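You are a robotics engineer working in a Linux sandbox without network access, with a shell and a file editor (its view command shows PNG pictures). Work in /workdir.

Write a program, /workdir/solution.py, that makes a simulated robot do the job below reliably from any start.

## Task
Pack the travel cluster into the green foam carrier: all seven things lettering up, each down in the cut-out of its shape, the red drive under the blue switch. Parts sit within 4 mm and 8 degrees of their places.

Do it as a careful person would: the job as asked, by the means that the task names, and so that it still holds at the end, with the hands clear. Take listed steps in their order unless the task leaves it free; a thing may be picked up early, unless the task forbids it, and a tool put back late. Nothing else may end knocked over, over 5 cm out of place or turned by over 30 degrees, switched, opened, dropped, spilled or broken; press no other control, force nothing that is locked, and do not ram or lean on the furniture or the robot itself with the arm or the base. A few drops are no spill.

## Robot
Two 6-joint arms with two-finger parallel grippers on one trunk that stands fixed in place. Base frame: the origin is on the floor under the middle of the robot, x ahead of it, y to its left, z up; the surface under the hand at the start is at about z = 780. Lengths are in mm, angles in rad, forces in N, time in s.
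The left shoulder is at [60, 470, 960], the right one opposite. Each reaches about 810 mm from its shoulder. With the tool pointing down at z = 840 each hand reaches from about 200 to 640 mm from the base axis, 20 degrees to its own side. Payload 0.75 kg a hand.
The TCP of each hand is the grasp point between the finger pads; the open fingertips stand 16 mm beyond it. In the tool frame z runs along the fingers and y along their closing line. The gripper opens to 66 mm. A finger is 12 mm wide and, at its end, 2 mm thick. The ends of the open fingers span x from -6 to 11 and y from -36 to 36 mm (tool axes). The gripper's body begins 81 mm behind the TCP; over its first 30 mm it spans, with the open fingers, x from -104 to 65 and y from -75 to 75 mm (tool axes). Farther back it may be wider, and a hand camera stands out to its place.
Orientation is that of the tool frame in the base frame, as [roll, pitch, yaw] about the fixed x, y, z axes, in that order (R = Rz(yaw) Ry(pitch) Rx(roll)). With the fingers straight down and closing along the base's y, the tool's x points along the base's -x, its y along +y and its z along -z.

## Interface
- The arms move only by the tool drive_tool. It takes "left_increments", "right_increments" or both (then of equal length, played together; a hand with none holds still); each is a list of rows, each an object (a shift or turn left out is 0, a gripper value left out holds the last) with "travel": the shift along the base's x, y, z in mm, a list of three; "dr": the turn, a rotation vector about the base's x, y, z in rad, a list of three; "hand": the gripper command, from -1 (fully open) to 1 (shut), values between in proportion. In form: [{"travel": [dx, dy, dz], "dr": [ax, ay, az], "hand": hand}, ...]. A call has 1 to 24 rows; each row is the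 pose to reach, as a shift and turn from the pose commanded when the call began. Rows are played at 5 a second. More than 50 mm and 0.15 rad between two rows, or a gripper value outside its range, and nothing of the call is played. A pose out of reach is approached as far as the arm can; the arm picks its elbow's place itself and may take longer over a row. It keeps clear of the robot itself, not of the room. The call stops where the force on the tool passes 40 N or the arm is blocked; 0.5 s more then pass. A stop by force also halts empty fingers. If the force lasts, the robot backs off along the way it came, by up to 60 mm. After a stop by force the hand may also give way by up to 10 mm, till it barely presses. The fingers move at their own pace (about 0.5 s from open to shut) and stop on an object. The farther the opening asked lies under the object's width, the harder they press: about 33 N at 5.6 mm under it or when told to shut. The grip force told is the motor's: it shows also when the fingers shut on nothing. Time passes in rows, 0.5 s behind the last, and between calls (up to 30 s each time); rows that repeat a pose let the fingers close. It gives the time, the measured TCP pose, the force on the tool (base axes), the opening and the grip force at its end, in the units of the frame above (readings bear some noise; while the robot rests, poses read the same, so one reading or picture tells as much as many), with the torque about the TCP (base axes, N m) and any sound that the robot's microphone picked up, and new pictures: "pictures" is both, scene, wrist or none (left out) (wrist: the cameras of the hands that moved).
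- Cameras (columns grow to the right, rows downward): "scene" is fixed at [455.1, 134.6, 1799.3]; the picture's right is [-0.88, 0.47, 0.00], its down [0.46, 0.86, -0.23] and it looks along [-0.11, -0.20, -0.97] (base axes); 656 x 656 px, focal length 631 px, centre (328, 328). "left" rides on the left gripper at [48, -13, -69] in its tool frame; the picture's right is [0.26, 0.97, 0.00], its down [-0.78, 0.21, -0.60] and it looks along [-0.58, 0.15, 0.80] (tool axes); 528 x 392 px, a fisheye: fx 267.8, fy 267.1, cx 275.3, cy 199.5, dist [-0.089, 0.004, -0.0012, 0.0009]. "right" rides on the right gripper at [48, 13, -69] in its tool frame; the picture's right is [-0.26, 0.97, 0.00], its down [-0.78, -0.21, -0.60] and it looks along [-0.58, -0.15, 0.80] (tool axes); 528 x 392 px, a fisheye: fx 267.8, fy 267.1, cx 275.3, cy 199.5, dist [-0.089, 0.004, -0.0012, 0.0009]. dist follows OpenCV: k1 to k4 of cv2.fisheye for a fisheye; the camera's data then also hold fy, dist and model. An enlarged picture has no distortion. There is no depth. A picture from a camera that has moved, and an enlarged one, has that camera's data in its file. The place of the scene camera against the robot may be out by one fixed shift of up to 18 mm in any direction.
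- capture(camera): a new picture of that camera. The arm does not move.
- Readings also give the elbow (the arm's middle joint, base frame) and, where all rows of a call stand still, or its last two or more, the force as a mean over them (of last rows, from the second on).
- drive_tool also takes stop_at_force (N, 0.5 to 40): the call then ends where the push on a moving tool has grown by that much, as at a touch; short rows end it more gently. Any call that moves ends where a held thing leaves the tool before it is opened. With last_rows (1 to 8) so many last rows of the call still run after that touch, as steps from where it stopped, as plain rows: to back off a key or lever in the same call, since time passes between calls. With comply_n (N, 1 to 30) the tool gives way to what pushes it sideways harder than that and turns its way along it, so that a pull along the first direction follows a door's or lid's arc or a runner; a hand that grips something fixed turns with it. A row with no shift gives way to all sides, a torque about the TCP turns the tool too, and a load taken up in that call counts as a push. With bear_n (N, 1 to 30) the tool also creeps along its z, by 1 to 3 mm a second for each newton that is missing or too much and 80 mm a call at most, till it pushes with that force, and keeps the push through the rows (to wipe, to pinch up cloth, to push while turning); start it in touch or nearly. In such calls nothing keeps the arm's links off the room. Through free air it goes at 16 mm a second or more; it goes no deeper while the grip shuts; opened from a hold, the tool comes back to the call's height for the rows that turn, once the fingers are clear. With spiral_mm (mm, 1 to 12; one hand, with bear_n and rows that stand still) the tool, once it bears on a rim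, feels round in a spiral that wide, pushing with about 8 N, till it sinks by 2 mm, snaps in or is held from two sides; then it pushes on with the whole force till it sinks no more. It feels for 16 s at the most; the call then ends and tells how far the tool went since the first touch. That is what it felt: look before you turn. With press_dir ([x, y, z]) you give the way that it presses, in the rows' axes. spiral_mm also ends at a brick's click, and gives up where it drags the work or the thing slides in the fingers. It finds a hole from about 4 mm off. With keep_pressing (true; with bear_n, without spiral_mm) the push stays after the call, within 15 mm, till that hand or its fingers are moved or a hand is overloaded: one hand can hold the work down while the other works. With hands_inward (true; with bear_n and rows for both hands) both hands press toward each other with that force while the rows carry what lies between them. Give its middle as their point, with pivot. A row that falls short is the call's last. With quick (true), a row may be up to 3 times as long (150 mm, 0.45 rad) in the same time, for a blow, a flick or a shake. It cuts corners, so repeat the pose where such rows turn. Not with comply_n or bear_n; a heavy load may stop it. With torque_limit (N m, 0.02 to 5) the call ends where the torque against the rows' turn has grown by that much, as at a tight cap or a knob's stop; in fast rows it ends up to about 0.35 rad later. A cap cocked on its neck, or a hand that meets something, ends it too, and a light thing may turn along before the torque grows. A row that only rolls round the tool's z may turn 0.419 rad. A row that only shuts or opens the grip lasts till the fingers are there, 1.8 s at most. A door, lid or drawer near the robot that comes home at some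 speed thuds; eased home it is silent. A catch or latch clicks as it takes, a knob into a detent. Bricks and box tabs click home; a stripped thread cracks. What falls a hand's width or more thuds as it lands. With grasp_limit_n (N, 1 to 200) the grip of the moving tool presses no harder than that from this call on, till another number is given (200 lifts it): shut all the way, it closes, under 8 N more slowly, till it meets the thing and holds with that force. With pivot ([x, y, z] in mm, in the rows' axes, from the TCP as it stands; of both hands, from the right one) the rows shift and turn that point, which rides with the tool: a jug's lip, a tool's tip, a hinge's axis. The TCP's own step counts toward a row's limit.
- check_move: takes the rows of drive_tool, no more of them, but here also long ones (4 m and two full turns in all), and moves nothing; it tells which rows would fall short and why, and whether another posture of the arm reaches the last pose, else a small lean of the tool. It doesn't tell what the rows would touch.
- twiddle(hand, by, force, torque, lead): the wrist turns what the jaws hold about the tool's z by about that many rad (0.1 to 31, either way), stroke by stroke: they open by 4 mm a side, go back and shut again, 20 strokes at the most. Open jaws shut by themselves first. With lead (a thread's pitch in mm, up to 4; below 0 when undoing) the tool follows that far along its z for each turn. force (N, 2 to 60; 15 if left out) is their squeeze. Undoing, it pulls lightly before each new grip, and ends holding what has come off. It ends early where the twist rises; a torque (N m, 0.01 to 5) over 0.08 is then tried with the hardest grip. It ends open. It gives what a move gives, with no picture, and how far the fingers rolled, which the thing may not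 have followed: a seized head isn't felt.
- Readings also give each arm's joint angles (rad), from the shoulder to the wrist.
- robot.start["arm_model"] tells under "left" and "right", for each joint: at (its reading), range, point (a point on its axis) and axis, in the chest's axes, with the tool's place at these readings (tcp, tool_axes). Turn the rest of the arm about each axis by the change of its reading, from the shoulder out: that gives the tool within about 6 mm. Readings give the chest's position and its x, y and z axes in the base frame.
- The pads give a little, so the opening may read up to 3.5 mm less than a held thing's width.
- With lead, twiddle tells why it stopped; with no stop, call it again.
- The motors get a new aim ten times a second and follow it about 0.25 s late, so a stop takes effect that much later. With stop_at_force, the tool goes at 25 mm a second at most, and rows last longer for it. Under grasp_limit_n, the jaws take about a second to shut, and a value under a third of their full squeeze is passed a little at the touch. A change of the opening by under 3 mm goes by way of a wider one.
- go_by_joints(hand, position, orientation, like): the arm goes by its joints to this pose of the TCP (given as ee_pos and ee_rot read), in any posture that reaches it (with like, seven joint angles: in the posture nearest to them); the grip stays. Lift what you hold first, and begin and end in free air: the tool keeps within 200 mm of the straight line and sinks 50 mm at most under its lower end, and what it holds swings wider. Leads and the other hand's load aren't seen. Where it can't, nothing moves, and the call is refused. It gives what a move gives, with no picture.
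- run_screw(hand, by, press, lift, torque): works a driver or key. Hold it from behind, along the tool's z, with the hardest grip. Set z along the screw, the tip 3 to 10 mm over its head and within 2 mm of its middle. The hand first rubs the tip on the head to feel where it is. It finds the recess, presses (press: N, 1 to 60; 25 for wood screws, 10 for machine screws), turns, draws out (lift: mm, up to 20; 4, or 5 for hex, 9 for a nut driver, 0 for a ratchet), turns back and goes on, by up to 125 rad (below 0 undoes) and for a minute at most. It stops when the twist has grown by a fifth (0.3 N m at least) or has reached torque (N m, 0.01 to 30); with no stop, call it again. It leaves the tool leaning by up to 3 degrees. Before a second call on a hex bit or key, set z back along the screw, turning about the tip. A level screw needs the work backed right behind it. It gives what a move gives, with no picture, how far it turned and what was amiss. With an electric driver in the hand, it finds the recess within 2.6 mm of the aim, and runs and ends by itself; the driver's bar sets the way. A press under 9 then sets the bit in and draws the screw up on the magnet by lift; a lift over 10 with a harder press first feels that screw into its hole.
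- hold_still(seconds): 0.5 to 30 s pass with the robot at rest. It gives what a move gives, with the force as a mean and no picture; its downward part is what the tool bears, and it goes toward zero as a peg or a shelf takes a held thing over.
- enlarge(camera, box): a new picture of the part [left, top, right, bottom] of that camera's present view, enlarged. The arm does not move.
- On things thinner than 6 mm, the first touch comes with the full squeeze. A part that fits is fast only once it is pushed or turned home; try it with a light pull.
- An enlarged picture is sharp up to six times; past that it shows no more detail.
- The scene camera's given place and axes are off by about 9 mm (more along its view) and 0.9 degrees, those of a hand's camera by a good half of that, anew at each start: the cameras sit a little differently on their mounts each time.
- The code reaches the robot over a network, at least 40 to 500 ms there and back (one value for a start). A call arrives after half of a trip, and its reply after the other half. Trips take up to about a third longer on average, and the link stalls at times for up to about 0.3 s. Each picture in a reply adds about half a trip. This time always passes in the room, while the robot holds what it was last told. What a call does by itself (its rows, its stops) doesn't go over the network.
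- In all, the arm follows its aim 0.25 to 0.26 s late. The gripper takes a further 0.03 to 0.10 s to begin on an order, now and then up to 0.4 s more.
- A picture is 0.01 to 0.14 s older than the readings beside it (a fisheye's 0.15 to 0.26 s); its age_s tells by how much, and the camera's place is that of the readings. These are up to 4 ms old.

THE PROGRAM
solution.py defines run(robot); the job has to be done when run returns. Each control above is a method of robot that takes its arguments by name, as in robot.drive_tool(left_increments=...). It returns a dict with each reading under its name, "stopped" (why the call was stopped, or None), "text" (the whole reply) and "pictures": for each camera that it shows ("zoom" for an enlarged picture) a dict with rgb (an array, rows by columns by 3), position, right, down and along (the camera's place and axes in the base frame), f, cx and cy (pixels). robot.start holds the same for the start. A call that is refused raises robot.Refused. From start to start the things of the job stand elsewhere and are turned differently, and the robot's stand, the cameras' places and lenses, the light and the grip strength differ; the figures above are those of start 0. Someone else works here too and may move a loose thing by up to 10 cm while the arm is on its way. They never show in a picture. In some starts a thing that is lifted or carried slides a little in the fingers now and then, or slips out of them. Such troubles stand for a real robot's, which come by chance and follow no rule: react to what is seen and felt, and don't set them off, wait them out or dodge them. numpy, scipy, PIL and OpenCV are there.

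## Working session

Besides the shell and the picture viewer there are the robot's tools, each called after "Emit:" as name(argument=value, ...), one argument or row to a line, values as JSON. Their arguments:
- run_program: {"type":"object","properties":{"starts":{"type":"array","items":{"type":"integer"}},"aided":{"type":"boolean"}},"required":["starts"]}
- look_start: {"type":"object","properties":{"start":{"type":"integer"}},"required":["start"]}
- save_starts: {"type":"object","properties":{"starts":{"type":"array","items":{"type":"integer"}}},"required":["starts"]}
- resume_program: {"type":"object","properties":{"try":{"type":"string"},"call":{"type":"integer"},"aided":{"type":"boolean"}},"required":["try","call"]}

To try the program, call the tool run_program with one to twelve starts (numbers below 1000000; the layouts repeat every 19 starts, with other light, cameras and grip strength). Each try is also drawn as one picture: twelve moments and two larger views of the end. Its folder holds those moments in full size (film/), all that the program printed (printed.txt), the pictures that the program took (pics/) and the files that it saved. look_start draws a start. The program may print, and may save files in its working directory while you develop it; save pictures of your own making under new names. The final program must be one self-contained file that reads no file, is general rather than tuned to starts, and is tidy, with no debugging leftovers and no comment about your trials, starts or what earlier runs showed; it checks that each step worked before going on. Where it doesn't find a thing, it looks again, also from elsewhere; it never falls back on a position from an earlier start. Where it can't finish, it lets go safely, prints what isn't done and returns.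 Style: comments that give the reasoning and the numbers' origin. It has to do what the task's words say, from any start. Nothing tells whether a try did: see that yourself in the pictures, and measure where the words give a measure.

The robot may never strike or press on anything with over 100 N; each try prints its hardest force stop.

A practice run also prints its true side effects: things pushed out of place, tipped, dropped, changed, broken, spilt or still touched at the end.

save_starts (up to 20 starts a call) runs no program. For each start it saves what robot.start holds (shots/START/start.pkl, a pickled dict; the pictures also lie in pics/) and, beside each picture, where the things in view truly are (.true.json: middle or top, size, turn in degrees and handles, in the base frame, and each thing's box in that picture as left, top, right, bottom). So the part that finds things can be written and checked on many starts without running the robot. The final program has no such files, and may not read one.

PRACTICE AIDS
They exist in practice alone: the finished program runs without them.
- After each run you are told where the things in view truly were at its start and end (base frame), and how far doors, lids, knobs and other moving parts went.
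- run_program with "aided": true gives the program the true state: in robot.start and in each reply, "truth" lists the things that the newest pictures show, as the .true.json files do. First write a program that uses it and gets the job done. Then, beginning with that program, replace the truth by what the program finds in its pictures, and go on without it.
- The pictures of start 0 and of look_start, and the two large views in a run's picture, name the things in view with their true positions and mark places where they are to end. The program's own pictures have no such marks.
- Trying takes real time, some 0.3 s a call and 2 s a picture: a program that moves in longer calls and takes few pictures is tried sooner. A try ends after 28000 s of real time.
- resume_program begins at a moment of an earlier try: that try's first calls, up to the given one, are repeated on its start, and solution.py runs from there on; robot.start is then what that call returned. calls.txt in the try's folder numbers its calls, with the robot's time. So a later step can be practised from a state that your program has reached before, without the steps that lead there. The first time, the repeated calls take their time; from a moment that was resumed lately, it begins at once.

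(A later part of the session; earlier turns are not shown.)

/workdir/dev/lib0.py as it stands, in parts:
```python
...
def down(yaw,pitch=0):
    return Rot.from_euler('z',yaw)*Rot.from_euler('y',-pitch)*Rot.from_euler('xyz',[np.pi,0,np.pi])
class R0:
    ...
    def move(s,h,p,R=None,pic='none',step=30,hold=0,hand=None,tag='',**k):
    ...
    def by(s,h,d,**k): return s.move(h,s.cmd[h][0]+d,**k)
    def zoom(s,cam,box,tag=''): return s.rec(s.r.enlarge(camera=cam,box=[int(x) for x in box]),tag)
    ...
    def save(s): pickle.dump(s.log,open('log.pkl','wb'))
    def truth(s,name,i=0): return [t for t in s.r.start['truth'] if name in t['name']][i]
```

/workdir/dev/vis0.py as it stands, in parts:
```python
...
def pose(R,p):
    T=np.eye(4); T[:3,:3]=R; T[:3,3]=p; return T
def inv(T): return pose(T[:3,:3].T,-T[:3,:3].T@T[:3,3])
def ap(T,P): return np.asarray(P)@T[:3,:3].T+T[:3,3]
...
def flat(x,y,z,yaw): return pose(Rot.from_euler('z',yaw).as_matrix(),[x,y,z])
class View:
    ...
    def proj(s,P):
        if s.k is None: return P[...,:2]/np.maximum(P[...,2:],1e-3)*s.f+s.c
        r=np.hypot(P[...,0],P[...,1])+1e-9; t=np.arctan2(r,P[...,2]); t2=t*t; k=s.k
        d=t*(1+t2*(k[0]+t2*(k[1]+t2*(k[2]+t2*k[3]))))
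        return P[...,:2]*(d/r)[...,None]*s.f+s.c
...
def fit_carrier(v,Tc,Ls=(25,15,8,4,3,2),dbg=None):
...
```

View /tmp/a.png

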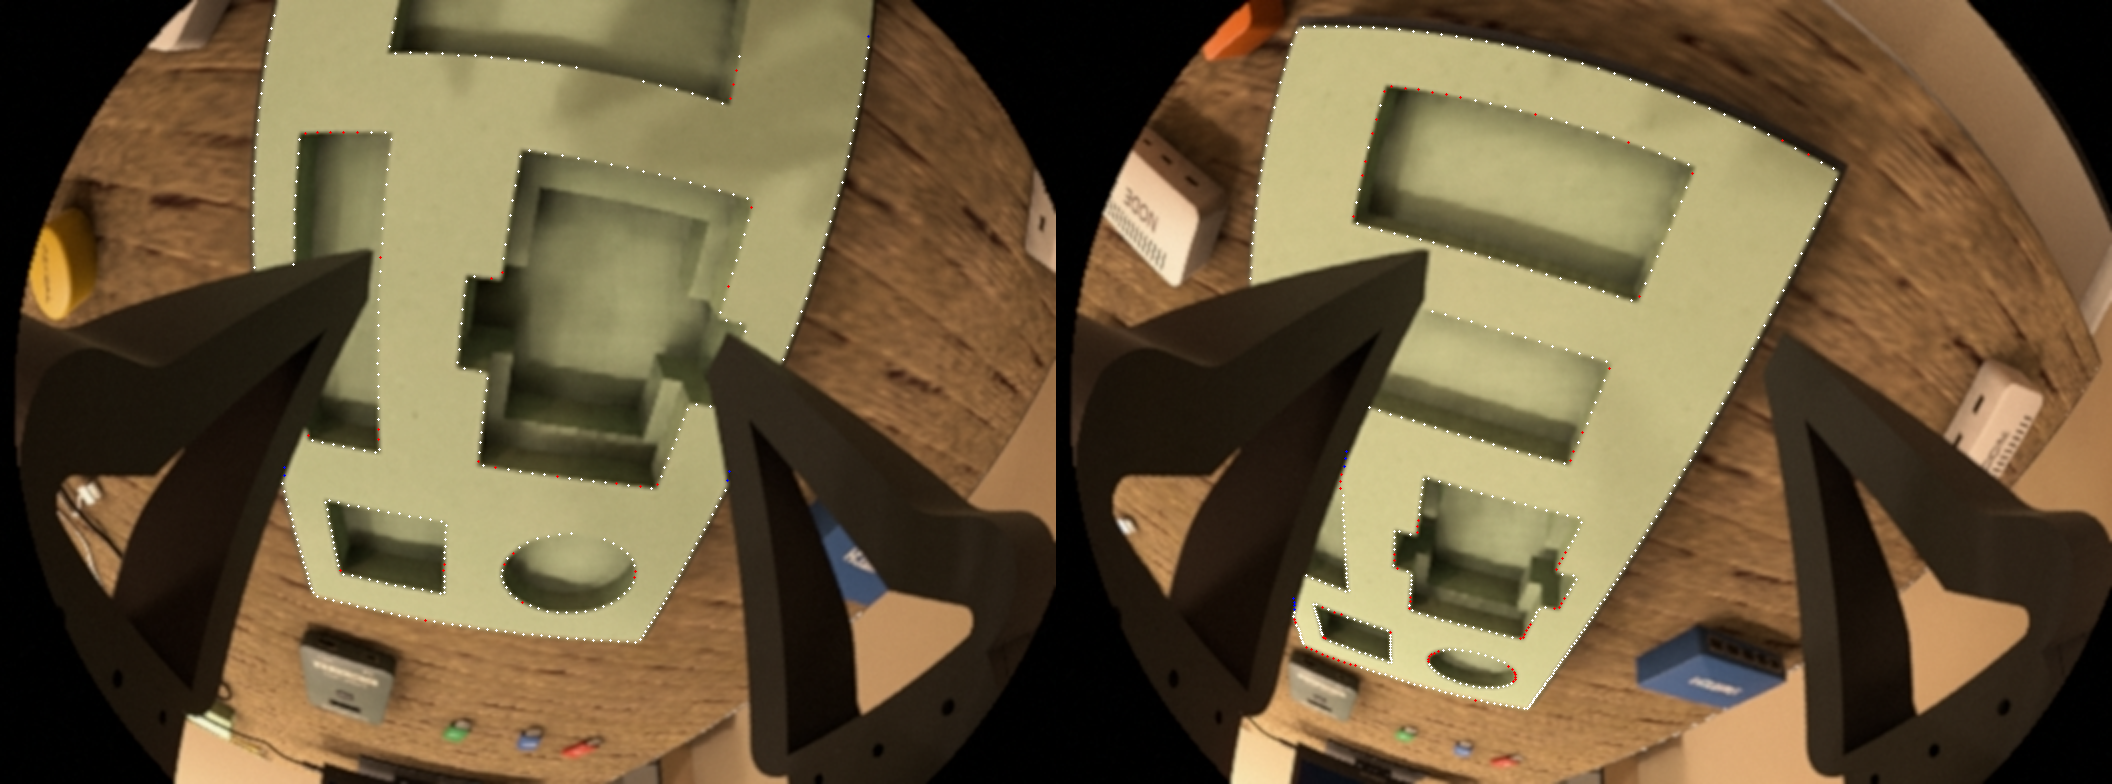

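```bash
cd /workdir; cat > dev/kin0.py <<'E'
from vis0 import *
J=[0,1,3,4,5,6]
class Kin:
    def __init__(s,m,chest):
        s.q0=np.array(m['at'])[J]; s.pt=np.array(m['point'])[J]+chest; a=np.array(m['axis'])[J]; s.ax=a/np.linalg.norm(a,axis=1)[:,None]
        s.T0=pose(Rot.from_matrix(np.array(m['tool_axes']).T).as_matrix(),np.array(m['tcp'])+chest)
    def fk(s,q,jac=False):
        T=np.eye(4); A=[];P=[]
        for a,p,d in zip(s.ax,s.pt,q-s.q0):
            A.append(T[:3,:3]@a);P.append(ap(T,p))
            R=Rot.from_rotvec(a*d).as_matrix(); T=T@pose(R,p-R@p)
        T=T@s.T0
        if not jac: return T
        A=np.array(A);P=np.array(P)
        return T,np.vstack([np.cross(A,T[:3,3]-P).T,A.T])
    def ik(s,T,q):
        for i in range(20):
            F,Jm=s.fk(q,True); e=np.r_[T[:3,3]-F[:3,3],Rot.from_matrix(T[:3,:3]@F[:3,:3].T).as_rotvec()]
            q=q+np.linalg.solve(Jm,e)
        return q
E
cat > /tmp/m.py <<'E'
import sys; sys.path.insert(0,'dev')
from kin0 import *
np.set_printoptions(precision=1,suppress=True,linewidth=200)
st=pickle.load(open('shots/1/start.pkl','rb'))
k=Kin(st['arm_model']['left'],np.array(st['chest position'])); h='left'
print(st['arm_model']['left']['tool_axes'],Rot.from_euler('xyz',st['left_ee_rot']).as_matrix().round(4).tolist())
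for run in ('004','005'):
  for r in pickle.load(open(f'runs/{run}_start1/log.pkl','rb')):
    if 'cmd' not in r or r['cmd'][0][1]<50: continue
    q=np.array(r[h+'_joint angles'])[J]; F=k.fk(q); Te=pose(Rot.from_euler('xyz',r[h+'_ee_rot']).as_matrix(),r[h+'_ee_pos'])
    qc=k.ik(pose(r['cmd'][1],r['cmd'][0]),q); qe=k.ik(Te,q)
    print(r['cmd'][0],'fk-read',F[:3,3]-Te[:3,3],'qread-qik',(q-qe)*1e3,' q-qcmd',(qe-qc)*1e3)
E
python3 /tmp/m.py
```

```text
[[-0.9999, 0.002, 0.0106], [0.0021, 0.9999, 0.0108], [-0.0106, 0.0108, -0.9999]] [[-0.9999, 0.0017, -0.011], [0.0016, 0.9999, 0.0106], [0.011, 0.0106, -0.9999]]
[556. 319. 920.] fk-read [-0.1  0.7 -0.6] qread-qik [-1.4  1.3 -0.2  0.4  1.2 -0.7]  q-qcmd [  6.   -9.2  18.8 -15.2   0.6   4.5]
[556. 319. 833.] fk-read [ 0.2  0.2 -0. ] qread-qik [-0.5 -0.5  1.   0.4 -2.   0.2]  q-qcmd [  5.2 -12.7  11.5 -15.3   1.1   8.8]
[556. 319. 920.] fk-read [0.6 0.6 0.5] qread-qik [-1.5 -0.3 -1.1 -0.1 -0.4 -0.2]  q-qcmd [  6.1  13.4  29.8 -14.7  -9.8   9. ]
[336. 320. 920.] fk-read [-0.1  0.3 -0.3] qread-qik [-0.6  0.3  0.6 -0.  -0.1 -1. ]  q-qcmd [-7.  -2.8  1.   4.4  7.8 -0.2]
[336. 320. 832.] fk-read [0.2 0.1 0.1] qread-qik [ 0.5 -0.1 -0.3 -2.3  0.1  1.5]  q-qcmd [ -4.2 -26.1   7.8   4.5   6.5  -2.5]
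[336. 320. 920.] fk-read [ 0.2 -0.2  0.2] qread-qik [ 0.2 -1.1  0.6 -0.1 -2.3 -0.1]  q-qcmd [-1.8 -3.3 18.   4.5 -3.  -2.1]
[ 300.  400. 1000.] fk-read [ 0.4  0.1 -0. ] qread-qik [-1.9  1.1 -0.8  1.3 -0.4 -2.5]  q-qcmd [-0.7 -1.8  2.2  5.5  5.3 -2.2]
[420. 130. 900.] fk-read [0.5 0.1 0.2] qread-qik [-0.6  0.7 -1.9 -0.9  0.9  1. ]  q-qcmd [ -2.2 -18.   30.2   3.4 -11.1  -4.8]
[420. 130. 860.] fk-read [ 0.1  0.1 -0.3] qread-qik [-0.1 -0.3  1.6 -0.5 -2.6  0.6]  q-qcmd [ -2.7 -16.   13.3   2.9  -1.2  -4.4]
[421. 130. 860.] fk-read [ 0.2  0.4 -0.7] qread-qik [-0.9  1.1  0.4  0.1 -0.6 -2. ]  q-qcmd [ -0.4 -15.8  23.8   1.3  -9.1  -0.3]
[422. 130. 860.] fk-read [0.5 0.  0.3] qread-qik [-0.3 -0.2 -0.6 -1.3 -0.7 -0.7]  q-qcmd [  0.3 -13.8  25.    2.7 -10.8  -0.2]
[423. 130. 860.] fk-read [0.  0.4 0.2] qread-qik [-0.1 -0.8  0.8 -1.3  0.5 -0.6]  q-qcmd [  1.5 -15.7  28.    2.7 -12.    1. ]
[422. 130. 860.] fk-read [0.2 0.3 0.3] qread-qik [-0.2 -1.1  0.7 -1.3 -0.1 -0.6]  q-qcmd [  0.2 -12.9  22.7   2.7  -9.4  -0.3]
[421. 130. 860.] fk-read [-0.1  0.4 -0.5] qread-qik [-0.   0.5  1.  -1.3 -0.  -0.5]  q-qcmd [ -1.4 -10.2  18.1   2.7  -7.6  -1.8]
[420. 130. 860.] fk-read [ 0.   0.4 -0.4] qread-qik [-0.8 -0.4  2.2  0.4 -1.9 -1.9]  q-qcmd [-2.  -6.9 12.7  1.  -3.9 -1.8]
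[420. 131. 860.] fk-read [ 0.1  0.3 -0.2] qread-qik [-0.8 -0.2  1.2  0.4 -1.  -1.9]  q-qcmd [-0.5 -4.8  9.7  1.  -3.  -0.3]
[420. 132. 860.] fk-read [ 0.3  0.1 -0.4] qread-qik [-0.1  1.  -0.4 -1.1 -0.4  0.3]  q-qcmd [ 0.3 -3.7 14.3  2.5 -5.8 -1.1]
[420. 133. 860.] fk-read [ 0.3 -0.1 -0.2] qread-qik [-0.6  1.1 -1.1  0.5 -0.2 -0.8]  q-qcmd [ 2.2 -1.7 12.   0.9 -4.3  1.5]
[420. 132. 860.] fk-read [ 0.2  0.4 -0.7] qread-qik [-1.   1.7 -0.5  0.5  0.6 -1.2]  q-qcmd [ 1.2 -4.5 17.4  0.9 -6.8  0.4]
[420. 131. 860.] fk-read [ 0.2  0.4 -0.7] qread-qik [-1.   1.7 -0.5  0.5  0.6 -1.2]  q-qcmd [-0.3 -6.7 21.4  0.9 -8.6 -1.1]
[420. 130. 860.] fk-read [ 0.5  0.  -0.2] qread-qik [-1.   1.4 -1.6  0.5 -0.  -1.2]  q-qcmd [-1.8 -8.6 24.5  0.9 -9.7 -2.5]
[420. 130. 858.] fk-read [ 0.5  0.2 -0.3] qread-qik [-0.6  1.3 -1.  -1.1 -0.1  1.9]  q-qcmd [ -2.2 -11.3  21.6   2.5  -5.6  -3.6]
[420. 130. 856.] fk-read [-0.1 -0.5 -0. ] qread-qik [ 0.9  1.  -1.5  0.1  0.6 -0.1]  q-qcmd [ -1.7 -13.7  19.8   1.3  -7.2  -1.6]
[420. 130. 854.] fk-read [ 0.1 -0.7  0.3] qread-qik [ 0.8  1.2 -3.1  0.   1.7 -0.2]  q-qcmd [ -1.5 -16.8  19.1   1.4  -6.3  -1.5]
[420. 130. 852.] fk-read [-0.3 -0.4 -0.5] qread-qik [ 1.1  2.5 -2.9  0.   3.1  0.1]  q-qcmd [ -1.8 -15.9  18.7   1.4  -6.7  -1.8]
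[420. 130. 854.] fk-read [-0.3 -0.4 -0.3] qread-qik [ 1.   0.4  0.2  0.1 -0.6  0. ]  q-qcmd [ -1.8 -11.   17.9   1.3  -8.   -1.7]
[420. 130. 856.] fk-read [-0.2 -0.4 -0.2] qread-qik [ 0.9  0.1  0.5  0.2 -1.4 -0.2]  q-qcmd [ -1.6  -7.8  19.8   1.2 -10.3  -1.5]
[420. 130. 858.] fk-read [-0.2 -0.6  0.3] qread-qik [ 1.3 -0.1 -0.8 -0.3 -0.2  0.4]  q-qcmd [ -2.   -4.9  21.4   1.7 -12.5  -2.1]
[420. 130. 860.] fk-read [ 0.  -0.5  0.1] qread-qik [ 0.8  0.9 -1.9 -0.2  0.7  0.1]  q-qcmd [ -1.6  -3.1  24.8   1.6 -13.4  -1.8]
[352.4 110.9 870. ] fk-read [-0.4 -0.3 -0.3] qread-qik [ 0.6  1.1 -0.7  1.1  0.8 -0.7]  q-qcmd [ -1.  -15.3  18.   -1.9  -7.7  -2.2]
[470.5 131.7 870. ] fk-read [-0.  -0.2 -0.5] qread-qik [ 0.4  0.8  0.2 -0.3 -1.2 -0.5]  q-qcmd [ -1.6 -15.8  30.7   2.7 -14.8  -0.2]
[542.4 185.  870. ] fk-read [ 0.2  0.6 -0.3] qread-qik [-1.5  0.5 -0.3  1.3  1.  -0.4]  q-qcmd [ 0.5 13.4 19.7 -0.7 -9.6 -1. ]
[451.4 240.  850. ] fk-read [ 0.3 -0.3 -0.3] qread-qik [-0.4  1.9 -1.8  2.1  0.7 -1.2]  q-qcmd [ -5.8  16.8  -2.2  20.9  16.5 -18.1]
[394.1 219.8 850. ] fk-read [ 0.4  0.  -0.2] qread-qik [-1.   1.  -0.4  2.  -1.  -3. ]  q-qcmd [-11.   12.3  -2.9  20.8  27.2 -22.8]
[262.  105.1 850. ] fk-read [-0.2 -0.3 -0.2] qread-qik [ 0.8  1.  -1.   0.   0.6  0.1]  q-qcmd [  4.6 -17.6  25.1 -11.1  -6.4   4.9]
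[342.   88.7 880. ] fk-read [-0.3 -0.2 -0.1] qread-qik [ 0.8  0.8 -0.9  0.   1.  -1.4]  q-qcmd [ -5.8  -8.1  13.7  17.3   8.3 -13.7]
[313.5  83.7 860. ] fk-read [ 0.4 -0.2  0.3] qread-qik [-0.6  0.2 -1.5  0.5  0.7 -1.1]  q-qcmd [ -8.6   2.8  -0.   20.9  15.6 -23.2]
[313.5  83.7 818. ] fk-read [ 0.2 -0.2  0.1] qread-qik [ 0.1 -0.2 -0.2 -0.7 -1.1  1.2]  q-qcmd [ -9.3  -9.   -1.2  22.1  16.4 -23.5]
[313.5  83.7 818. ] fk-read [-0.2  0.2 -0.1] qread-qik [-0.1 -0.4  1.   0.6 -0.1 -0.7]  q-qcmd [-11.2  -8.8  -0.3  20.8  15.4 -48.7]
[313.5 103.7 818. ] fk-read [ 0.7 -0.  -0.1] qread-qik [-1.2  0.9 -1.  -0.1 -0.7  0.5]  q-qcmd [  7.6   0.3 -11.3  23.5   7.6 -56.2]
[313.5 123.7 818. ] fk-read [-0.6  0.2 -0. ] qread-qik [ 1.  -0.6  1.1 -0.1  1.1  2.3]  q-qcmd [ 15.9   0.8 -11.2  28.6   9.6 -64.6]
[313.5 143.7 818. ] fk-read [-0.1 -0.3  0.3] qread-qik [ 0.7 -0.2 -0.8 -0.1  0.8  0.9]  q-qcmd [ 20.8   1.4 -11.7  30.6  14.2 -66.6]
[313.5 163.7 818. ] fk-read [-0.1  0.2 -0.5] qread-qik [-0.   0.7  0.9 -0.3 -1.3  0.6]  q-qcmd [ 22.4   1.9 -12.6  31.8  18.3 -71.5]
[313.5 163.7 818. ] fk-read [0.2 0.1 0.1] qread-qik [-0.3 -0.3  0.  -0.7  0.   1. ]  q-qcmd [  5.7  -1.2  -0.7  31.2  13.9 -35.9]
[313.5 163.7 918. ] fk-read [-0.2 -0.4 -0.5] qread-qik [ 0.7  1.6 -0.6  0.6 -0.2  0.2]  q-qcmd [ -7.3  12.7   7.7  20.8   9.6 -24. ]
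```

```bash
cd /workdir; cat > solution.py <<'E'
import sys; sys.path.insert(0,'/workdir/dev')
from lib0 import *
from kin0 import *
def run(robot):
    a=R0(robot); st=robot.start; a.show=lambda *x:None
    c=a.truth('carrier'); y=np.radians(c['yaw']); M=Rot.from_euler('z',y)
    def at(u,v,z): return np.array([c['centre'][0],c['centre'][1],0])+M.apply([u,v,z])
    for h,o in (('left','right'),('right','left')):
        sg=1 if h=='left' else -1
        a.move(o,[300,-400*sg,1000],down(0))
        k=Kin(st['arm_model'][h],np.array(st['chest position']))
        for p in ([350,250*sg,880],[430,60*sg,880]):
            r=a.move(h,p,down(0),hold=2)
            q0=k.ik(pose(a.cmd[h][1].as_matrix(),a.cmd[h][0]),np.array(r[h+'_joint angles'])[J])
            sc=np.array([.4,1,1,.5,.5,.5])*0.004
            for i in list(range(1,11))+list(range(9,-6,-1))+list(range(-4,8)):
                T=k.fk(q0+sc*i); r=a.move(h,T[:3,3],Rot.from_matrix(T[:3,:3]),tag='j'); r['dq']=sc*i; r['h']=h
        a.move(h,[400,0,880],down(0))
        for g in (-1,-.5,0,.5):
            a.by(h,[0,0,0],hand=g,hold=3,pic='wrist',tag='f'+h)
            a.zoom(h,[150,80,400,330],tag='f'+h)
        a.by(h,[0,0,60],hand=-1)
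    a.save()
E
```

```text
(no output)
```

Emit:
run_program(
  starts=[3,13],
  aided=true,
)

```text
start 3: the program ran to its end; ended at 160 s after 174 calls; force stops 0; side effects: none; picture: runs/007_start3/film.png
truly, at the start (base frame, mm): green foam carrier middle [415.0, -45.0, 797.0], turned -90.0 degrees; red pocket drive middle [290.0, -171.0, 788.0], turned 81.0 degrees; blue pocket switch middle [500.0, 222.0, 791.0], turned 2.0 degrees; white slim node middle [329.0, 229.0, 791.0], turned 90.0 degrees; white slim node middle [530.0, -295.0, 791.0], turned -1.0 degrees; orange battery middle [357.0, -500.0, 792.0], turned -160.0 degrees; black charger middle [582.0, -116.0, 794.0], turned 119.0 degrees; yellow puck aerial middle [373.0, -371.0, 791.0], turned 141.0 degrees; foam wedge middle [556.0, -413.0, 789.0], turned -90.0 degrees; router lead usb plug middle [715.0, -240.0, 784.0], turned 37.0 degrees
truly, at the end (base frame, mm): green foam carrier middle [415.0, -45.0, 797.0], turned -90.0 degrees; red pocket drive middle [290.0, -171.0, 788.0], turned 81.0 degrees; blue pocket switch middle [500.0, 222.0, 791.0], turned 2.0 degrees; white slim node middle [329.0, 229.0, 791.0], turned 90.0 degrees; white slim node middle [530.0, -295.0, 791.0], turned -1.0 degrees; orange battery middle [357.0, -500.0, 792.0], turned -160.0 degrees; black charger middle [582.0, -116.0, 794.0], turned 119.0 degrees; yellow puck aerial middle [373.0, -371.0, 791.0], turned 141.0 degrees; router lead usb plug middle [715.0, -240.0, 784.0], turned 37.0 degrees
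truly, parts that move: charge level button slides from 0 (shut) to 1 (open) mm: -0 at the start, -0 to -0 on the way, -0 at the end

start 13: the program ran to its end; ended at 155 s after 174 calls; force stops 0; side effects: none; picture: runs/007_start13/film.png
truly, at the start (base frame, mm): green foam carrier middle [415.0, 55.0, 797.0], turned -90.0 degrees; red pocket drive middle [354.0, -271.0, 788.0], turned 109.0 degrees; blue pocket switch middle [382.0, 300.0, 791.0], turned 34.0 degrees; white slim node middle [280.0, 279.0, 791.0], turned -73.0 degrees; white slim node middle [623.0, 62.0, 791.0], turned 90.0 degrees; orange battery middle [554.0, -189.0, 792.0], turned 65.0 degrees; black charger middle [449.0, -315.0, 794.0], turned -148.0 degrees; yellow puck aerial middle [376.0, -409.0, 791.0], turned -14.0 degrees; foam wedge middle [556.0, -313.0, 789.0], turned -90.0 degrees; router lead usb plug middle [715.0, -140.0, 784.0], turned 37.0 degrees
truly, at the end (base frame, mm): green foam carrier middle [415.0, 55.0, 797.0], turned -90.0 degrees; red pocket drive middle [354.0, -271.0, 788.0], turned 109.0 degrees; blue pocket switch middle [382.0, 300.0, 791.0], turned 34.0 degrees; white slim node middle [280.0, 279.0, 791.0], turned -73.0 degrees; white slim node middle [623.0, 62.0, 791.0], turned 90.0 degrees; orange battery middle [554.0, -189.0, 792.0], turned 65.0 degrees; black charger middle [449.0, -315.0, 794.0], turned -148.0 degrees; yellow puck aerial middle [376.0, -409.0, 791.0], turned -14.0 degrees; router lead usb plug middle [715.0, -140.0, 784.0], turned 37.0 degrees; foam wedge middle [556.0, -313.0, 789.0], turned -90.0 degrees
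truly, parts that move: charge level button slides from 0 (shut) to 1 (open) mm: -0 at the start, -0 to -0 on the way, -0 at the end
```

```bash
cd /workdir; python3 -c "import matplotlib; print(matplotlib.__version__)"; cat > /tmp/m.py <<'E'
import sys; sys.path.insert(0,'dev')
from kin0 import *
im=np.full((4*200,6*260,3),255,np.uint8)
row=0
zs=[]
for s in (3,13):
  st=pickle.load(open(f'shots/{s}/start.pkl','rb'))
  log=pickle.load(open(f'runs/007_start{s}/log.pkl','rb'))
  for h in ('left','right'):
    k=Kin(st['arm_model'][h],np.array(st['chest position']))
    L=[r for r in log if r['tag']=='j' and r['h']==h]
    for part,col in ((L[:37],(255,0,0)),(L[37:],(0,0,255))):
        Q=np.array([k.ik(pose(Rot.from_euler('xyz',r[h+'_ee_rot']).as_matrix(),r[h+'_ee_pos']),np.array(r[h+'_joint angles'])[J]) for r in part])
        D=np.array([r['dq'] for r in part]); Q-=Q[9]-D[9]
        lag=(D-Q)*1e3
        print(s,h,'full band',(lag[9]-lag[24]).round(1))
        for j in range(6):
            sc=np.ptp(D[:,j])
            pts=np.stack([260*j+20+(D[:,j]-D[:,j].min())/sc*220,row*200+190-(Q[:,j]-D[:,j].min())/sc*180],1).astype(np.int32)
            cv2.polylines(im,[pts],False,col,1)
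            for p in pts: cv2.circle(im,tuple(int(x) for x in p),2,col,-1)
    row+=1
    if s==3: zs.append(np.hstack([r['pictures']['zoom']['rgb'][:400] for r in log if r['tag']=='f'+h and 'zoom' in r['pictures']][:3]))
cv2.imwrite('/tmp/a.png',im)
cv2.imwrite('/tmp/b.png',(255*(np.vstack(zs)[:,:,::-1]/255)**.6).astype(np.uint8))
E
python3 /tmp/m.py
```

```text
3 left full band [ 4.9 26.   8.4  4.   4.6  1.4]
3 left full band [ 3.2 37.1  0.2 10.   9.1 -2.1]
3 right full band [ 5.1 26.2 10.4  1.9  7.1 -2.9]
3 right full band [ 3.6 32.8 -5.5  6.4  1.3 -3.6]
13 left full band [ 6.2 23.5  9.1  0.6  4.7 -3.3]
13 left full band [ 4.9 35.6  9.2  3.2 10.4  1.7]
13 right full band [ 5.5 27.3 10.1  5.2  9.6  2.3]
13 right full band [ 5.9 38.6  1.3  0.4  9.8  5.2]Traceback (most recent call last):
  File "<string>", line 1, in <module>
    import matplotlib; print(matplotlib.__version__)
    ^^^^^^^^^^^^^^^^^
ModuleNotFoundError: No module named 'matplotlib'
```

View /tmp/a.png

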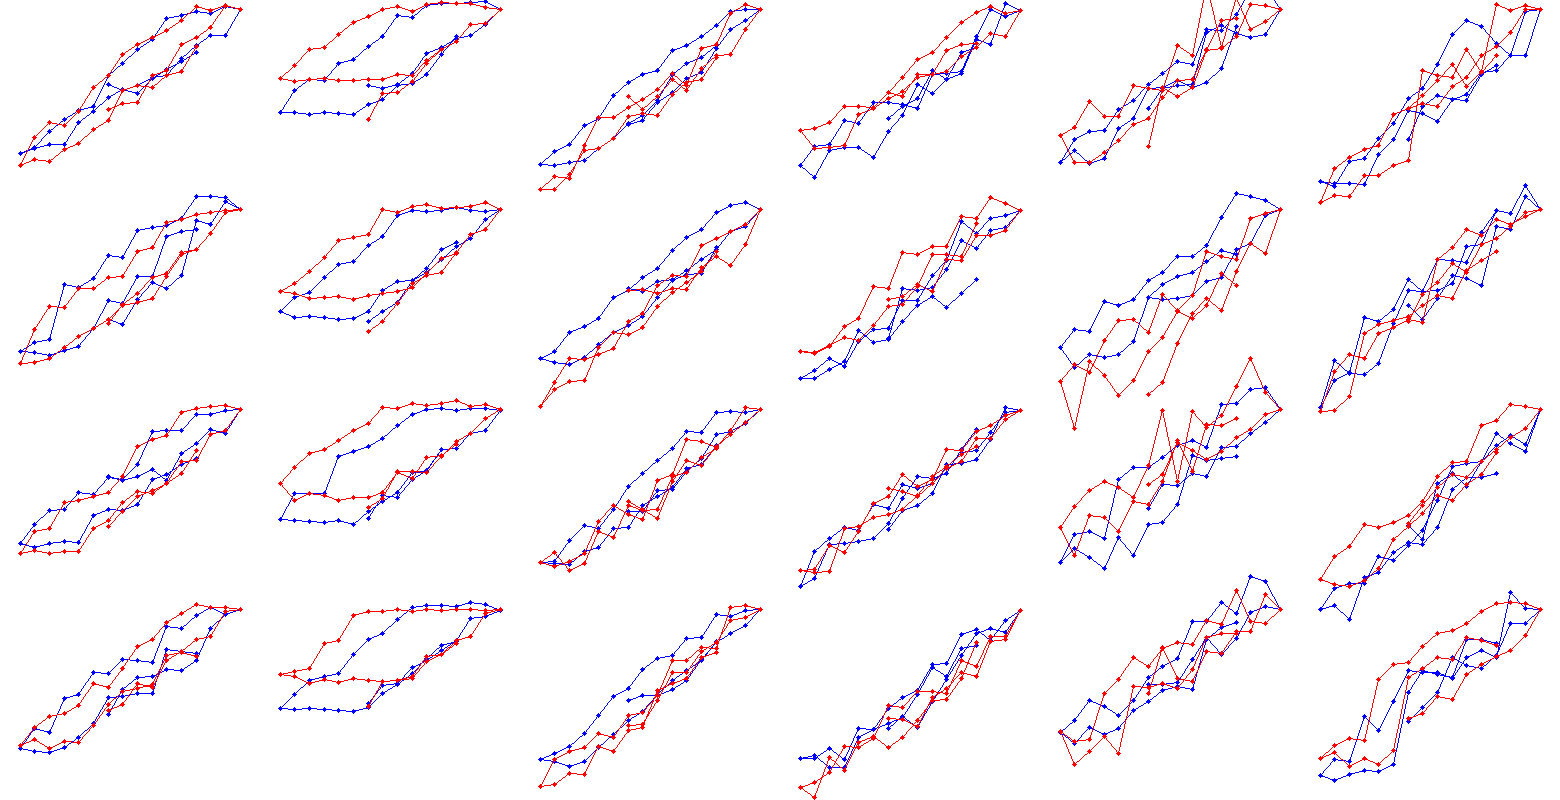

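View /tmp/b.png

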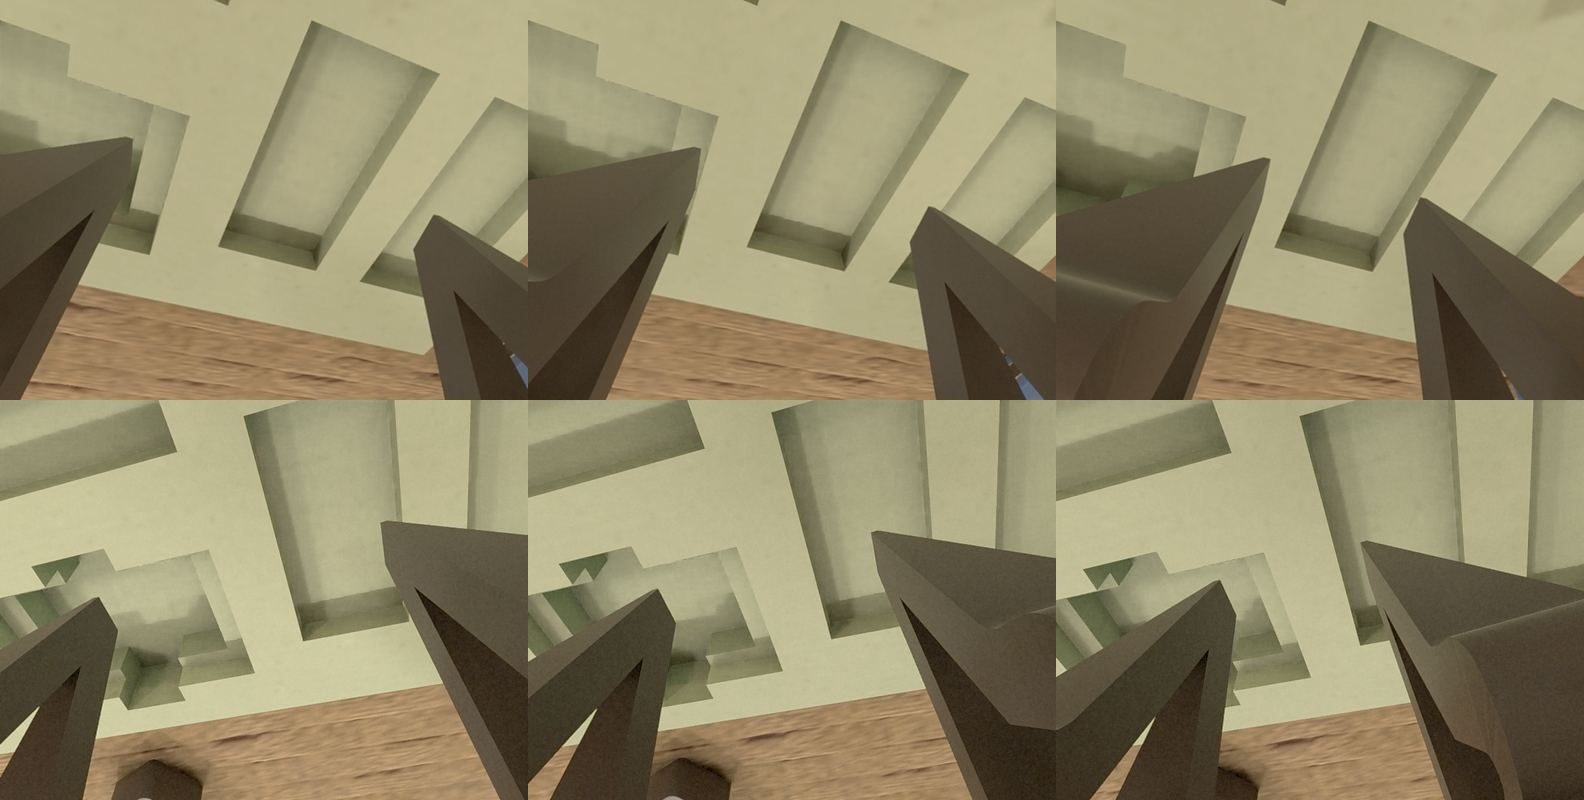

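```bash
cd /workdir; cat > /tmp/m.py <<'E'
import sys; sys.path.insert(0,'dev')
from kin0 import *
np.set_printoptions(precision=1,suppress=True,linewidth=200,floatmode='fixed',sign=' ')
s=3;h='left'
st=pickle.load(open(f'shots/{s}/start.pkl','rb'))
log=pickle.load(open(f'runs/007_start{s}/log.pkl','rb'))
k=Kin(st['arm_model'][h],np.array(st['chest position']))
L=[r for r in log if r['tag']=='j' and r['h']==h][37:]
Q0=None
for r in L:
    q=k.ik(pose(Rot.from_euler('xyz',r[h+'_ee_rot']).as_matrix(),r[h+'_ee_pos']),np.array(r[h+'_joint angles'])[J])
    if Q0 is None: Q0=q
    T,Jm=k.fk(q,True); Jm=Jm.copy(); Jm[:3]/=1000
    tau=Jm.T@np.r_[r[h+'_wrist_force'],r[h+'_torque']]
    print(f"{r['dq'][1]*1e3:4.0f}",(q-Q0)*1e3,np.array(r[h+'_joint angles'])[J]*1e3%100,'tau',np.array2string(tau,precision=2),r['time_s'])
E
python3 /tmp/m.py
```

```text
   4 [ 0.0  0.0  0.0  0.0  0.0  0.0] [ 34.0  77.0  72.0   7.0  93.0  38.0] tau [ 0.08 -0.92  1.03  0.14  1.39 -0.02] 39.2
   8 [ 0.8  8.7 -4.3 -0.8  9.9  0.9] [ 36.0  84.0  72.0   7.0  98.0  38.0] tau [-0.16 -1.55 -0.60 -0.13  0.23 -0.04] 40.0
  12 [ 1.0  9.0  0.2  3.0  8.4  0.4] [ 36.0  85.0  76.0  10.0  98.0  38.0] tau [-0.03 -2.08 -1.24 -0.09  0.04 -0.04] 40.9
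  16 [  4.5  12.8   5.7   3.0   9.8   3.8] [ 40.0  91.0  76.0  10.0   3.0  41.0] tau [ 0.14 -1.02  0.40  0.03  0.86 -0.04] 41.7
  20 [  5.2  18.7   2.0   3.5  16.1   5.2] [ 40.0  94.0  77.0  10.0   5.0  43.0] tau [-0.29 -1.81 -1.43 -0.08 -0.49 -0.00] 42.5
  24 [  8.6  23.3   9.6   6.0  16.4   8.9] [ 43.0  99.0  84.0  12.0   7.0  46.0] tau [-0.02 -0.66  0.48  0.11  0.63  0.01] 43.4
  28 [  9.6  26.2  13.7   7.4  18.4  10.3] [ 45.0   3.0  88.0  14.0   8.0  48.0] tau [-0.12 -2.07 -1.33  0.08 -0.20  0.00] 44.2
  32 [ 10.9  31.8  14.1   9.8  23.7  12.8] [ 45.0   6.0  91.0  17.0  12.0  52.0] tau [-0.13 -1.98 -1.16 -0.01 -0.14 -0.00] 45.0
  36 [ 13.9  32.1  22.5   9.3  23.5  16.5] [ 48.0   8.0  97.0  17.0  14.0  53.0] tau [-0.07 -2.05 -1.18 -0.09 -0.06 -0.06] 46.0
  40 [ 13.3  36.6  29.0  13.7  22.8  16.5] [ 48.0  13.0   4.0  21.0  12.0  55.0] tau [ 0.08 -1.42  0.06  0.02  0.66 -0.05] 46.8
  36 [ 13.9  37.5  30.7  13.1  20.9  17.2] [ 48.0  15.0   4.0  21.0  14.0  55.0] tau [-0.33 -1.90 -1.89 -0.22 -0.63 -0.03] 47.6
  32 [ 13.2  38.8  27.8  14.3  19.6  16.4] [ 48.0  15.0   2.0  21.0   8.0  55.0] tau [-0.06 -1.22 -2.35  0.03 -1.44  0.00] 48.5
  28 [ 13.7  38.7  17.4  13.2  25.2  17.4] [ 48.0  13.0  93.0  21.0  14.0  55.0] tau [ 0.15  1.97  3.54  0.10  2.18  0.04] 49.3
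  24 [ 11.9  38.9  16.1  11.7  16.6   6.3] [ 46.0  13.0  91.0  19.0   5.0  43.0] tau [ 0.24 -0.16 -2.66  0.27 -2.27  0.06] 50.1
  20 [ 10.6  38.6   3.6   9.1  27.5   3.7] [ 45.0  13.0  81.0  16.0  15.0  43.0] tau [ 0.06  1.97  2.56  0.14  1.41  0.07] 51.1
  16 [  9.7  36.1   7.9   6.6  15.2   7.5] [ 45.0  13.0  79.0  14.0   7.0  45.0] tau [ 0.56  0.36 -1.22  0.36 -1.17  0.03] 51.9
  12 [  8.6  37.9   2.4   5.5  16.9   4.7] [ 43.0  13.0  79.0  12.0   5.0  43.0] tau [ 0.36  2.71  1.89  0.26  0.28  0.03] 52.8
   8 [ 7.4 36.8 -0.9  2.5  9.4  2.3] [ 41.0  12.0  74.0   9.0  98.0  41.0] tau [ 0.37  0.23 -3.41  0.28 -3.20  0.03] 53.7
   4 [ 4.5 34.3 -3.5 -0.0  9.7  0.1] [ 40.0  10.0  74.0   7.0  98.0  40.0] tau [-0.13  1.18 -1.70  0.06 -2.09  0.01] 54.5
   0 [ 2.9 32.5 -6.9 -2.5 10.1 -1.0] [ 38.0   8.0  67.0   3.0  98.0  38.0] tau [ 0.02  2.47  0.11  0.17 -1.19  0.04] 55.3
  -4 [-0.3 28.3 -6.8 -2.4  5.0 -6.0] [ 34.0   5.0  67.0   3.0  95.0  33.0] tau [ 0.67  2.82  0.49  0.23 -0.91  0.04] 56.2
  -8 [ -2.1  24.2 -16.2  -2.4   5.1  -6.7] [ 33.0  99.0  58.0   3.0  95.0  31.0] tau [-0.07  2.97  0.99  0.01 -0.71  0.05] 57.0
 -12 [ -1.7  23.4 -27.1  -5.0   7.6  -8.0] [ 33.0  98.0  49.0   2.0  96.0  31.0] tau [-0.13  0.65 -2.62  0.10 -2.79  0.05] 57.9
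 -16 [ -3.8  18.1 -26.5  -6.0   3.1  -9.9] [ 31.0  94.0  48.0   0.0  93.0  29.0] tau [ 0.41  2.18 -0.43  0.28 -1.46  0.01] 58.8
 -20 [ -7.5  13.7 -30.9  -6.3   1.9 -15.6] [ 27.0  91.0  42.0  98.0  93.0  24.0] tau [ 0.22  2.40 -0.62  0.08 -1.71 -0.02] 59.6
 -16 [ -6.7  12.7 -30.9  -9.4  -2.6 -14.4] [ 27.0  89.0  42.0  98.0  88.0  24.0] tau [ 0.16  0.72 -2.07  0.10 -2.53  0.01] 60.5
 -12 [ -7.0  13.5 -26.0  -9.2  -2.6 -14.6] [ 27.0  89.0  48.0  98.0  88.0  24.0] tau [ 0.40 -1.04 -4.71  0.08 -3.96 -0.01] 61.3
  -8 [ -5.4  13.7 -18.0  -8.8  -0.9 -11.0] [ 29.0  89.0  58.0  98.0  88.0  27.0] tau [-0.59  0.56 -1.35 -0.26 -1.65 -0.02] 62.3
  -4 [ -4.6  12.9 -17.3  -3.7   1.0 -11.1] [ 29.0  89.0  58.0   3.0  91.0  27.0] tau [-0.15  0.12 -1.43 -0.16 -1.51 -0.02] 63.1
   0 [ -2.7  13.1 -13.8  -2.7   3.8  -9.3] [ 33.0  89.0  60.0   3.0  95.0  29.0] tau [-0.06 -2.01 -3.68 -0.12 -2.44 -0.04] 64.0
   4 [-1.5 13.3 -6.5 -1.0  4.7 -8.6] [ 34.0  89.0  69.0   5.0  95.0  31.0] tau [-0.20 -1.15 -2.53 -0.18 -1.77 -0.02] 64.8
   8 [ 2.5 13.5 -5.4  0.2  8.3  6.5] [ 38.0  89.0  70.0   5.0  98.0  45.0] tau [-0.23  0.16  0.79  0.02  0.51 -0.00] 65.7
  12 [ 3.1 15.1 -6.2  2.5 10.9  5.6] [ 38.0  89.0  70.0   9.0  98.0  43.0] tau [-0.36 -1.23 -1.18 -0.22 -0.63 -0.01] 66.5
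  16 [  2.9  14.8   0.8   2.9  11.2   5.2] [ 38.0  91.0  77.0   9.0   0.0  45.0] tau [-0.43 -1.57 -1.11 -0.15 -0.31 -0.02] 67.3
  20 [  4.6  19.8   4.7   6.9  16.2   9.9] [ 40.0  96.0  79.0  14.0   5.0  46.0] tau [-0.35 -0.27  1.27 -0.24  1.17  0.01] 68.2
  24 [  5.1  23.3   5.7   8.0  21.0   6.0] [ 40.0  99.0  81.0  14.0  10.0  45.0] tau [-0.08 -1.43 -1.04 -0.05 -0.37  0.01] 69.0
  28 [  8.4  26.1  13.1   8.2  21.3   9.0] [ 43.0   1.0  88.0  14.0  10.0  48.0] tau [-0.38 -2.26 -1.35 -0.14 -0.09  0.01] 69.8
```

```bash
cd /workdir; cat > /tmp/m.py <<'E'
import sys; sys.path.insert(0,'dev')
from kin0 import *
np.set_printoptions(precision=2,suppress=True,linewidth=200,floatmode='fixed',sign=' ')
st=pickle.load(open('shots/1/start.pkl','rb'))
k=Kin(st['arm_model']['left'],np.array(st['chest position'])); h='left'
TW=flat(474,112,814,np.radians(10))
X0=None
for r in pickle.load(open(f'runs/004_start1/log.pkl','rb')):
    if 'left' not in r.get('pictures',{}) or r.get('tag','c')!='c' or 'left_ee_pos' not in r: continue
    v=View(r['pictures']['left'])
    Te=pose(Rot.from_euler('xyz',r['left_ee_rot']).as_matrix(),r['left_ee_pos'])
    X=inv(Te)@v.T
    if X0 is None: X0=X
    Tc,n,e,b=fit_carrier(v,inv(v.T)@TW)
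    Tt=TW@inv(Tc)@inv(X0)
    q=np.array(r[h+'_joint angles'])[J]
    D=inv(X0)@X
    F=k.fk(q)
    print(D[:3,3],Rot.from_matrix(D[:3,:3]).as_rotvec()*1e3,'true',Tt[:3,3]-[420,136,860],'ee',Te[:3,3]-[417.5,131.5,859.5],'fk',F[:3,3]-[417.5,131.5,859.5])
E
python3 /tmp/m.py
```

```text
[ 0.00  0.00  0.00] [ 0.00  0.00  0.00] true [  1.26   0.74  13.36] ee [ 1.30  0.70  4.70] fk [ 1.43  0.77  4.39]
[-0.19  0.07  0.20] [ 1.94 -0.82  1.48] true [ 0.61  1.15  1.47] ee [ 0.50  1.30  1.70] fk [ 0.71  1.71  1.04]
[-0.05 -0.16 -0.36] [ 1.01  0.33  2.20] true [ 0.84  0.96  0.35] ee [ 0.90  1.00  0.40] fk [ 1.41  1.04  0.67]
[-0.05 -0.16 -0.36] [ 0.80  0.22  2.08] true [ 0.99  0.90  0.39] ee [ 1.10  0.90  0.50] fk [ 1.12  1.32  0.67]
[-0.05 -0.22 -0.28] [ 0.68  0.12  1.99] true [ 1.12  0.80  0.43] ee [ 1.20  0.80  0.60] fk [ 1.35  1.10  0.95]
[-0.02 -0.24 -0.42] [ 0.73  0.24  2.04] true [ 1.17  0.77  0.39] ee [ 1.30  0.80  0.50] fk [ 1.20  1.24 -0.04]
[ 0.10 -0.12 -0.36] [ 1.45 -1.33  0.94] true [ 1.14  0.78  0.29] ee [ 1.20  0.80  0.40] fk [ 1.20  1.24 -0.04]
[ 0.10 -0.12 -0.36] [ 1.71 -0.94  1.26] true [ 1.02  0.85  0.10] ee [ 1.10  0.90  0.20] fk [ 1.20  1.24 -0.04]
[-0.18 -0.04  0.12] [ 1.17  1.07  1.67] true [-0.21  1.97 -1.71] ee [-0.10  2.10 -1.60] fk [ 0.17  2.21 -1.97]
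[-0.17  0.12  0.08] [ 2.32  0.35  1.11] true [-0.53  2.27 -2.14] ee [-0.40  2.50 -2.00] fk [-0.07  2.43 -2.24]
[-0.12  0.24  0.29] [ 2.39  0.58  1.26] true [-0.61  2.38 -2.26] ee [-0.70  2.50 -2.10] fk [-0.53  2.87 -2.79]
[-0.12  0.24  0.29] [ 2.38  0.54  1.28] true [-0.62  2.41 -2.27] ee [-0.70  2.50 -2.10] fk [-0.53  2.87 -2.79]
[-0.12  0.24  0.29] [ 2.13  0.21  1.17] true [-0.51  2.26 -2.13] ee [-0.60  2.40 -2.00] fk [-0.07  2.43 -2.24]
[-0.16  0.15  0.39] [ 0.87  0.86  1.55] true [-0.27  2.06 -2.15] ee [-0.40  2.10 -1.90] fk [ 0.08  2.29 -2.24]
[-0.12  0.35  0.03] [ 2.12 -0.08  2.28] true [ 0.58  1.20 -2.30] ee [ 0.40  1.30 -2.20] fk [ 0.28  0.76 -2.25]
[-0.07  0.38  0.08] [ 2.54  0.58  2.86] true [ 0.84  0.98 -2.61] ee [ 0.60  1.00 -2.50] fk [ 0.72  0.35 -2.24]
[-0.38  0.33  0.18] [ 2.41  0.81  3.04] true [ 1.10  0.74 -4.78] ee [ 0.80  1.00 -4.80] fk [ 0.45  0.60 -5.26]
[-0.19  0.19  0.04] [ 1.15 -0.91  1.87] true [ 1.01  0.82 -5.04] ee [ 0.80  1.00 -5.00] fk [ 0.45  0.60 -5.26]
[-0.17  0.26  0.06] [ 0.96 -1.39  1.62] true [ 0.70  1.00 -5.06] ee [ 0.40  1.30 -5.10] fk [ 0.16  0.87 -5.26]
[ 0.07  0.19 -0.15] [ 1.19 -0.36  2.49] true [ 0.15  1.44 -5.06] ee [ 0.20  1.60 -5.00] fk [ 0.05  0.98 -4.71]
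[-0.17  0.11  0.18] [ 1.53  0.20  2.50] true [-0.58  2.00 -4.85] ee [-0.70  2.20 -4.80] fk [-0.68  1.66 -4.70]
```

```bash
cd /workdir; cat >> dev/vis0.py <<'E'
def lin(rgb): return ((rgb.astype('f4')/255+0.055)/1.055)**2.4
def ee(r,h): return pose(Rot.from_euler('xyz',r[h+'_ee_rot']).as_matrix(),r[h+'_ee_pos'])
E
cat > /tmp/m.py <<'E'
import sys; sys.path.insert(0,'dev')
from vis0 import *
np.set_printoptions(precision=2,suppress=True,linewidth=200)
# mounts over starts
for h in('left','right'):
  for s in (0,1,2,3,4):
    st=pickle.load(open(f'shots/{s}/start.pkl','rb')); v=View(st['pictures'][h]); X=inv(ee(st,h))@v.T
    print(h,s,X[:3,3],X[:3,2],v.f,v.c,v.k,v.rgb.shape)
data=[]
for s in (3,13):
  log=pickle.load(open(f'runs/007_start{s}/log.pkl','rb'))
  for gi,h in enumerate(('left','right')):
    L=[r for r in log if r['tag']=='f'+h]
    for a,b in zip(L[::2],L[1::2]):
        v=View(b['pictures']['zoom']); data.append((len(data)//4,v,inv(v.T)@ee(a,h),a[h+'_grip_width']))
        
v,X,w=data[0][1:]
print([d[3] for d in data])
for sg in(-1,1):
    print(v.proj(ap(X,np.array([[6,sg*w/2,16],[-6,sg*w/2,16]]))))
def back(v,X,uv,y):
    Xi=inv(X); d=Xi[:3,:3]@np.r_[(np.array(uv)-v.c)/v.f,1]; return Xi[:3,3]+d*(y-Xi[1,3])/d[1]
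for uv,y in [((132,139),-33),((131,178),-33),((26,398),-33),((0,217),-33),((433,215),33),((414,251),33),((436,398),33)]: print(uv,back(v,X,uv,y))
E
python3 /tmp/m.py
```

```text
left 0 [ 47.05 -12.13 -69.37] [-0.58  0.15  0.8 ] [267.8 267.1] [275.3 199.5] [-0.09  0.   -0.    0.  ] (392, 528, 3)
left 1 [ 48.45 -11.74 -69.4 ] [-0.58  0.15  0.8 ] [267.8 267.1] [275.3 199.5] [-0.09  0.   -0.    0.  ] (392, 528, 3)
left 2 [ 48.2  -11.81 -69.22] [-0.58  0.15  0.8 ] [267.8 267.1] [275.3 199.5] [-0.09  0.   -0.    0.  ] (392, 528, 3)
left 3 [ 47.25 -11.92 -69.15] [-0.58  0.15  0.8 ] [267.8 267.1] [275.3 199.5] [-0.09  0.   -0.    0.  ] (392, 528, 3)
left 4 [ 47.28 -12.3  -69.34] [-0.58  0.15  0.8 ] [267.8 267.1] [275.3 199.5] [-0.09  0.   -0.    0.  ] (392, 528, 3)
right 0 [ 47.99  12.73 -69.12] [-0.58 -0.15  0.8 ] [267.8 267.1] [275.3 199.5] [-0.09  0.   -0.    0.  ] (392, 528, 3)
right 1 [ 47.97  12.43 -69.15] [-0.58 -0.15  0.8 ] [267.8 267.1] [275.3 199.5] [-0.09  0.   -0.    0.  ] (392, 528, 3)
right 2 [ 47.91  12.29 -69.33] [-0.58 -0.15  0.8 ] [267.8 267.1] [275.3 199.5] [-0.09  0.   -0.    0.  ] (392, 528, 3)
right 3 [ 48.29  12.41 -69.21] [-0.58 -0.15  0.8 ] [267.8 267.1] [275.3 199.5] [-0.09  0.   -0.    0.  ] (392, 528, 3)
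right 4 [ 48.05  12.53 -69.21] [-0.58 -0.15  0.8 ] [267.8 267.1] [275.3 199.5] [-0.09  0.   -0.    0.  ] (392, 528, 3)
[66.0, 50.0, 33.0, 17.0, 66.0, 50.0, 33.0, 17.0, 65.9, 49.9, 33.0, 16.0, 65.9, 49.9, 33.0, 17.0]
[[107.35 132.35]
 [104.36 184.21]]
[[411.62 205.56]
 [389.03 247.69]]
(132, 139) [ -6.38 -33.    41.08]
(131, 178) [-20.08 -33.    44.81]
(26, 398) [-23.24 -33.   -25.38]
(0, 217) [ 14.2  -33.   -27.57]
(433, 215) [ 9.81 33.    6.28]
(414, 251) [ 1.02 33.    5.67]
(436, 398) [ -8.22  33.   -23.71]
```

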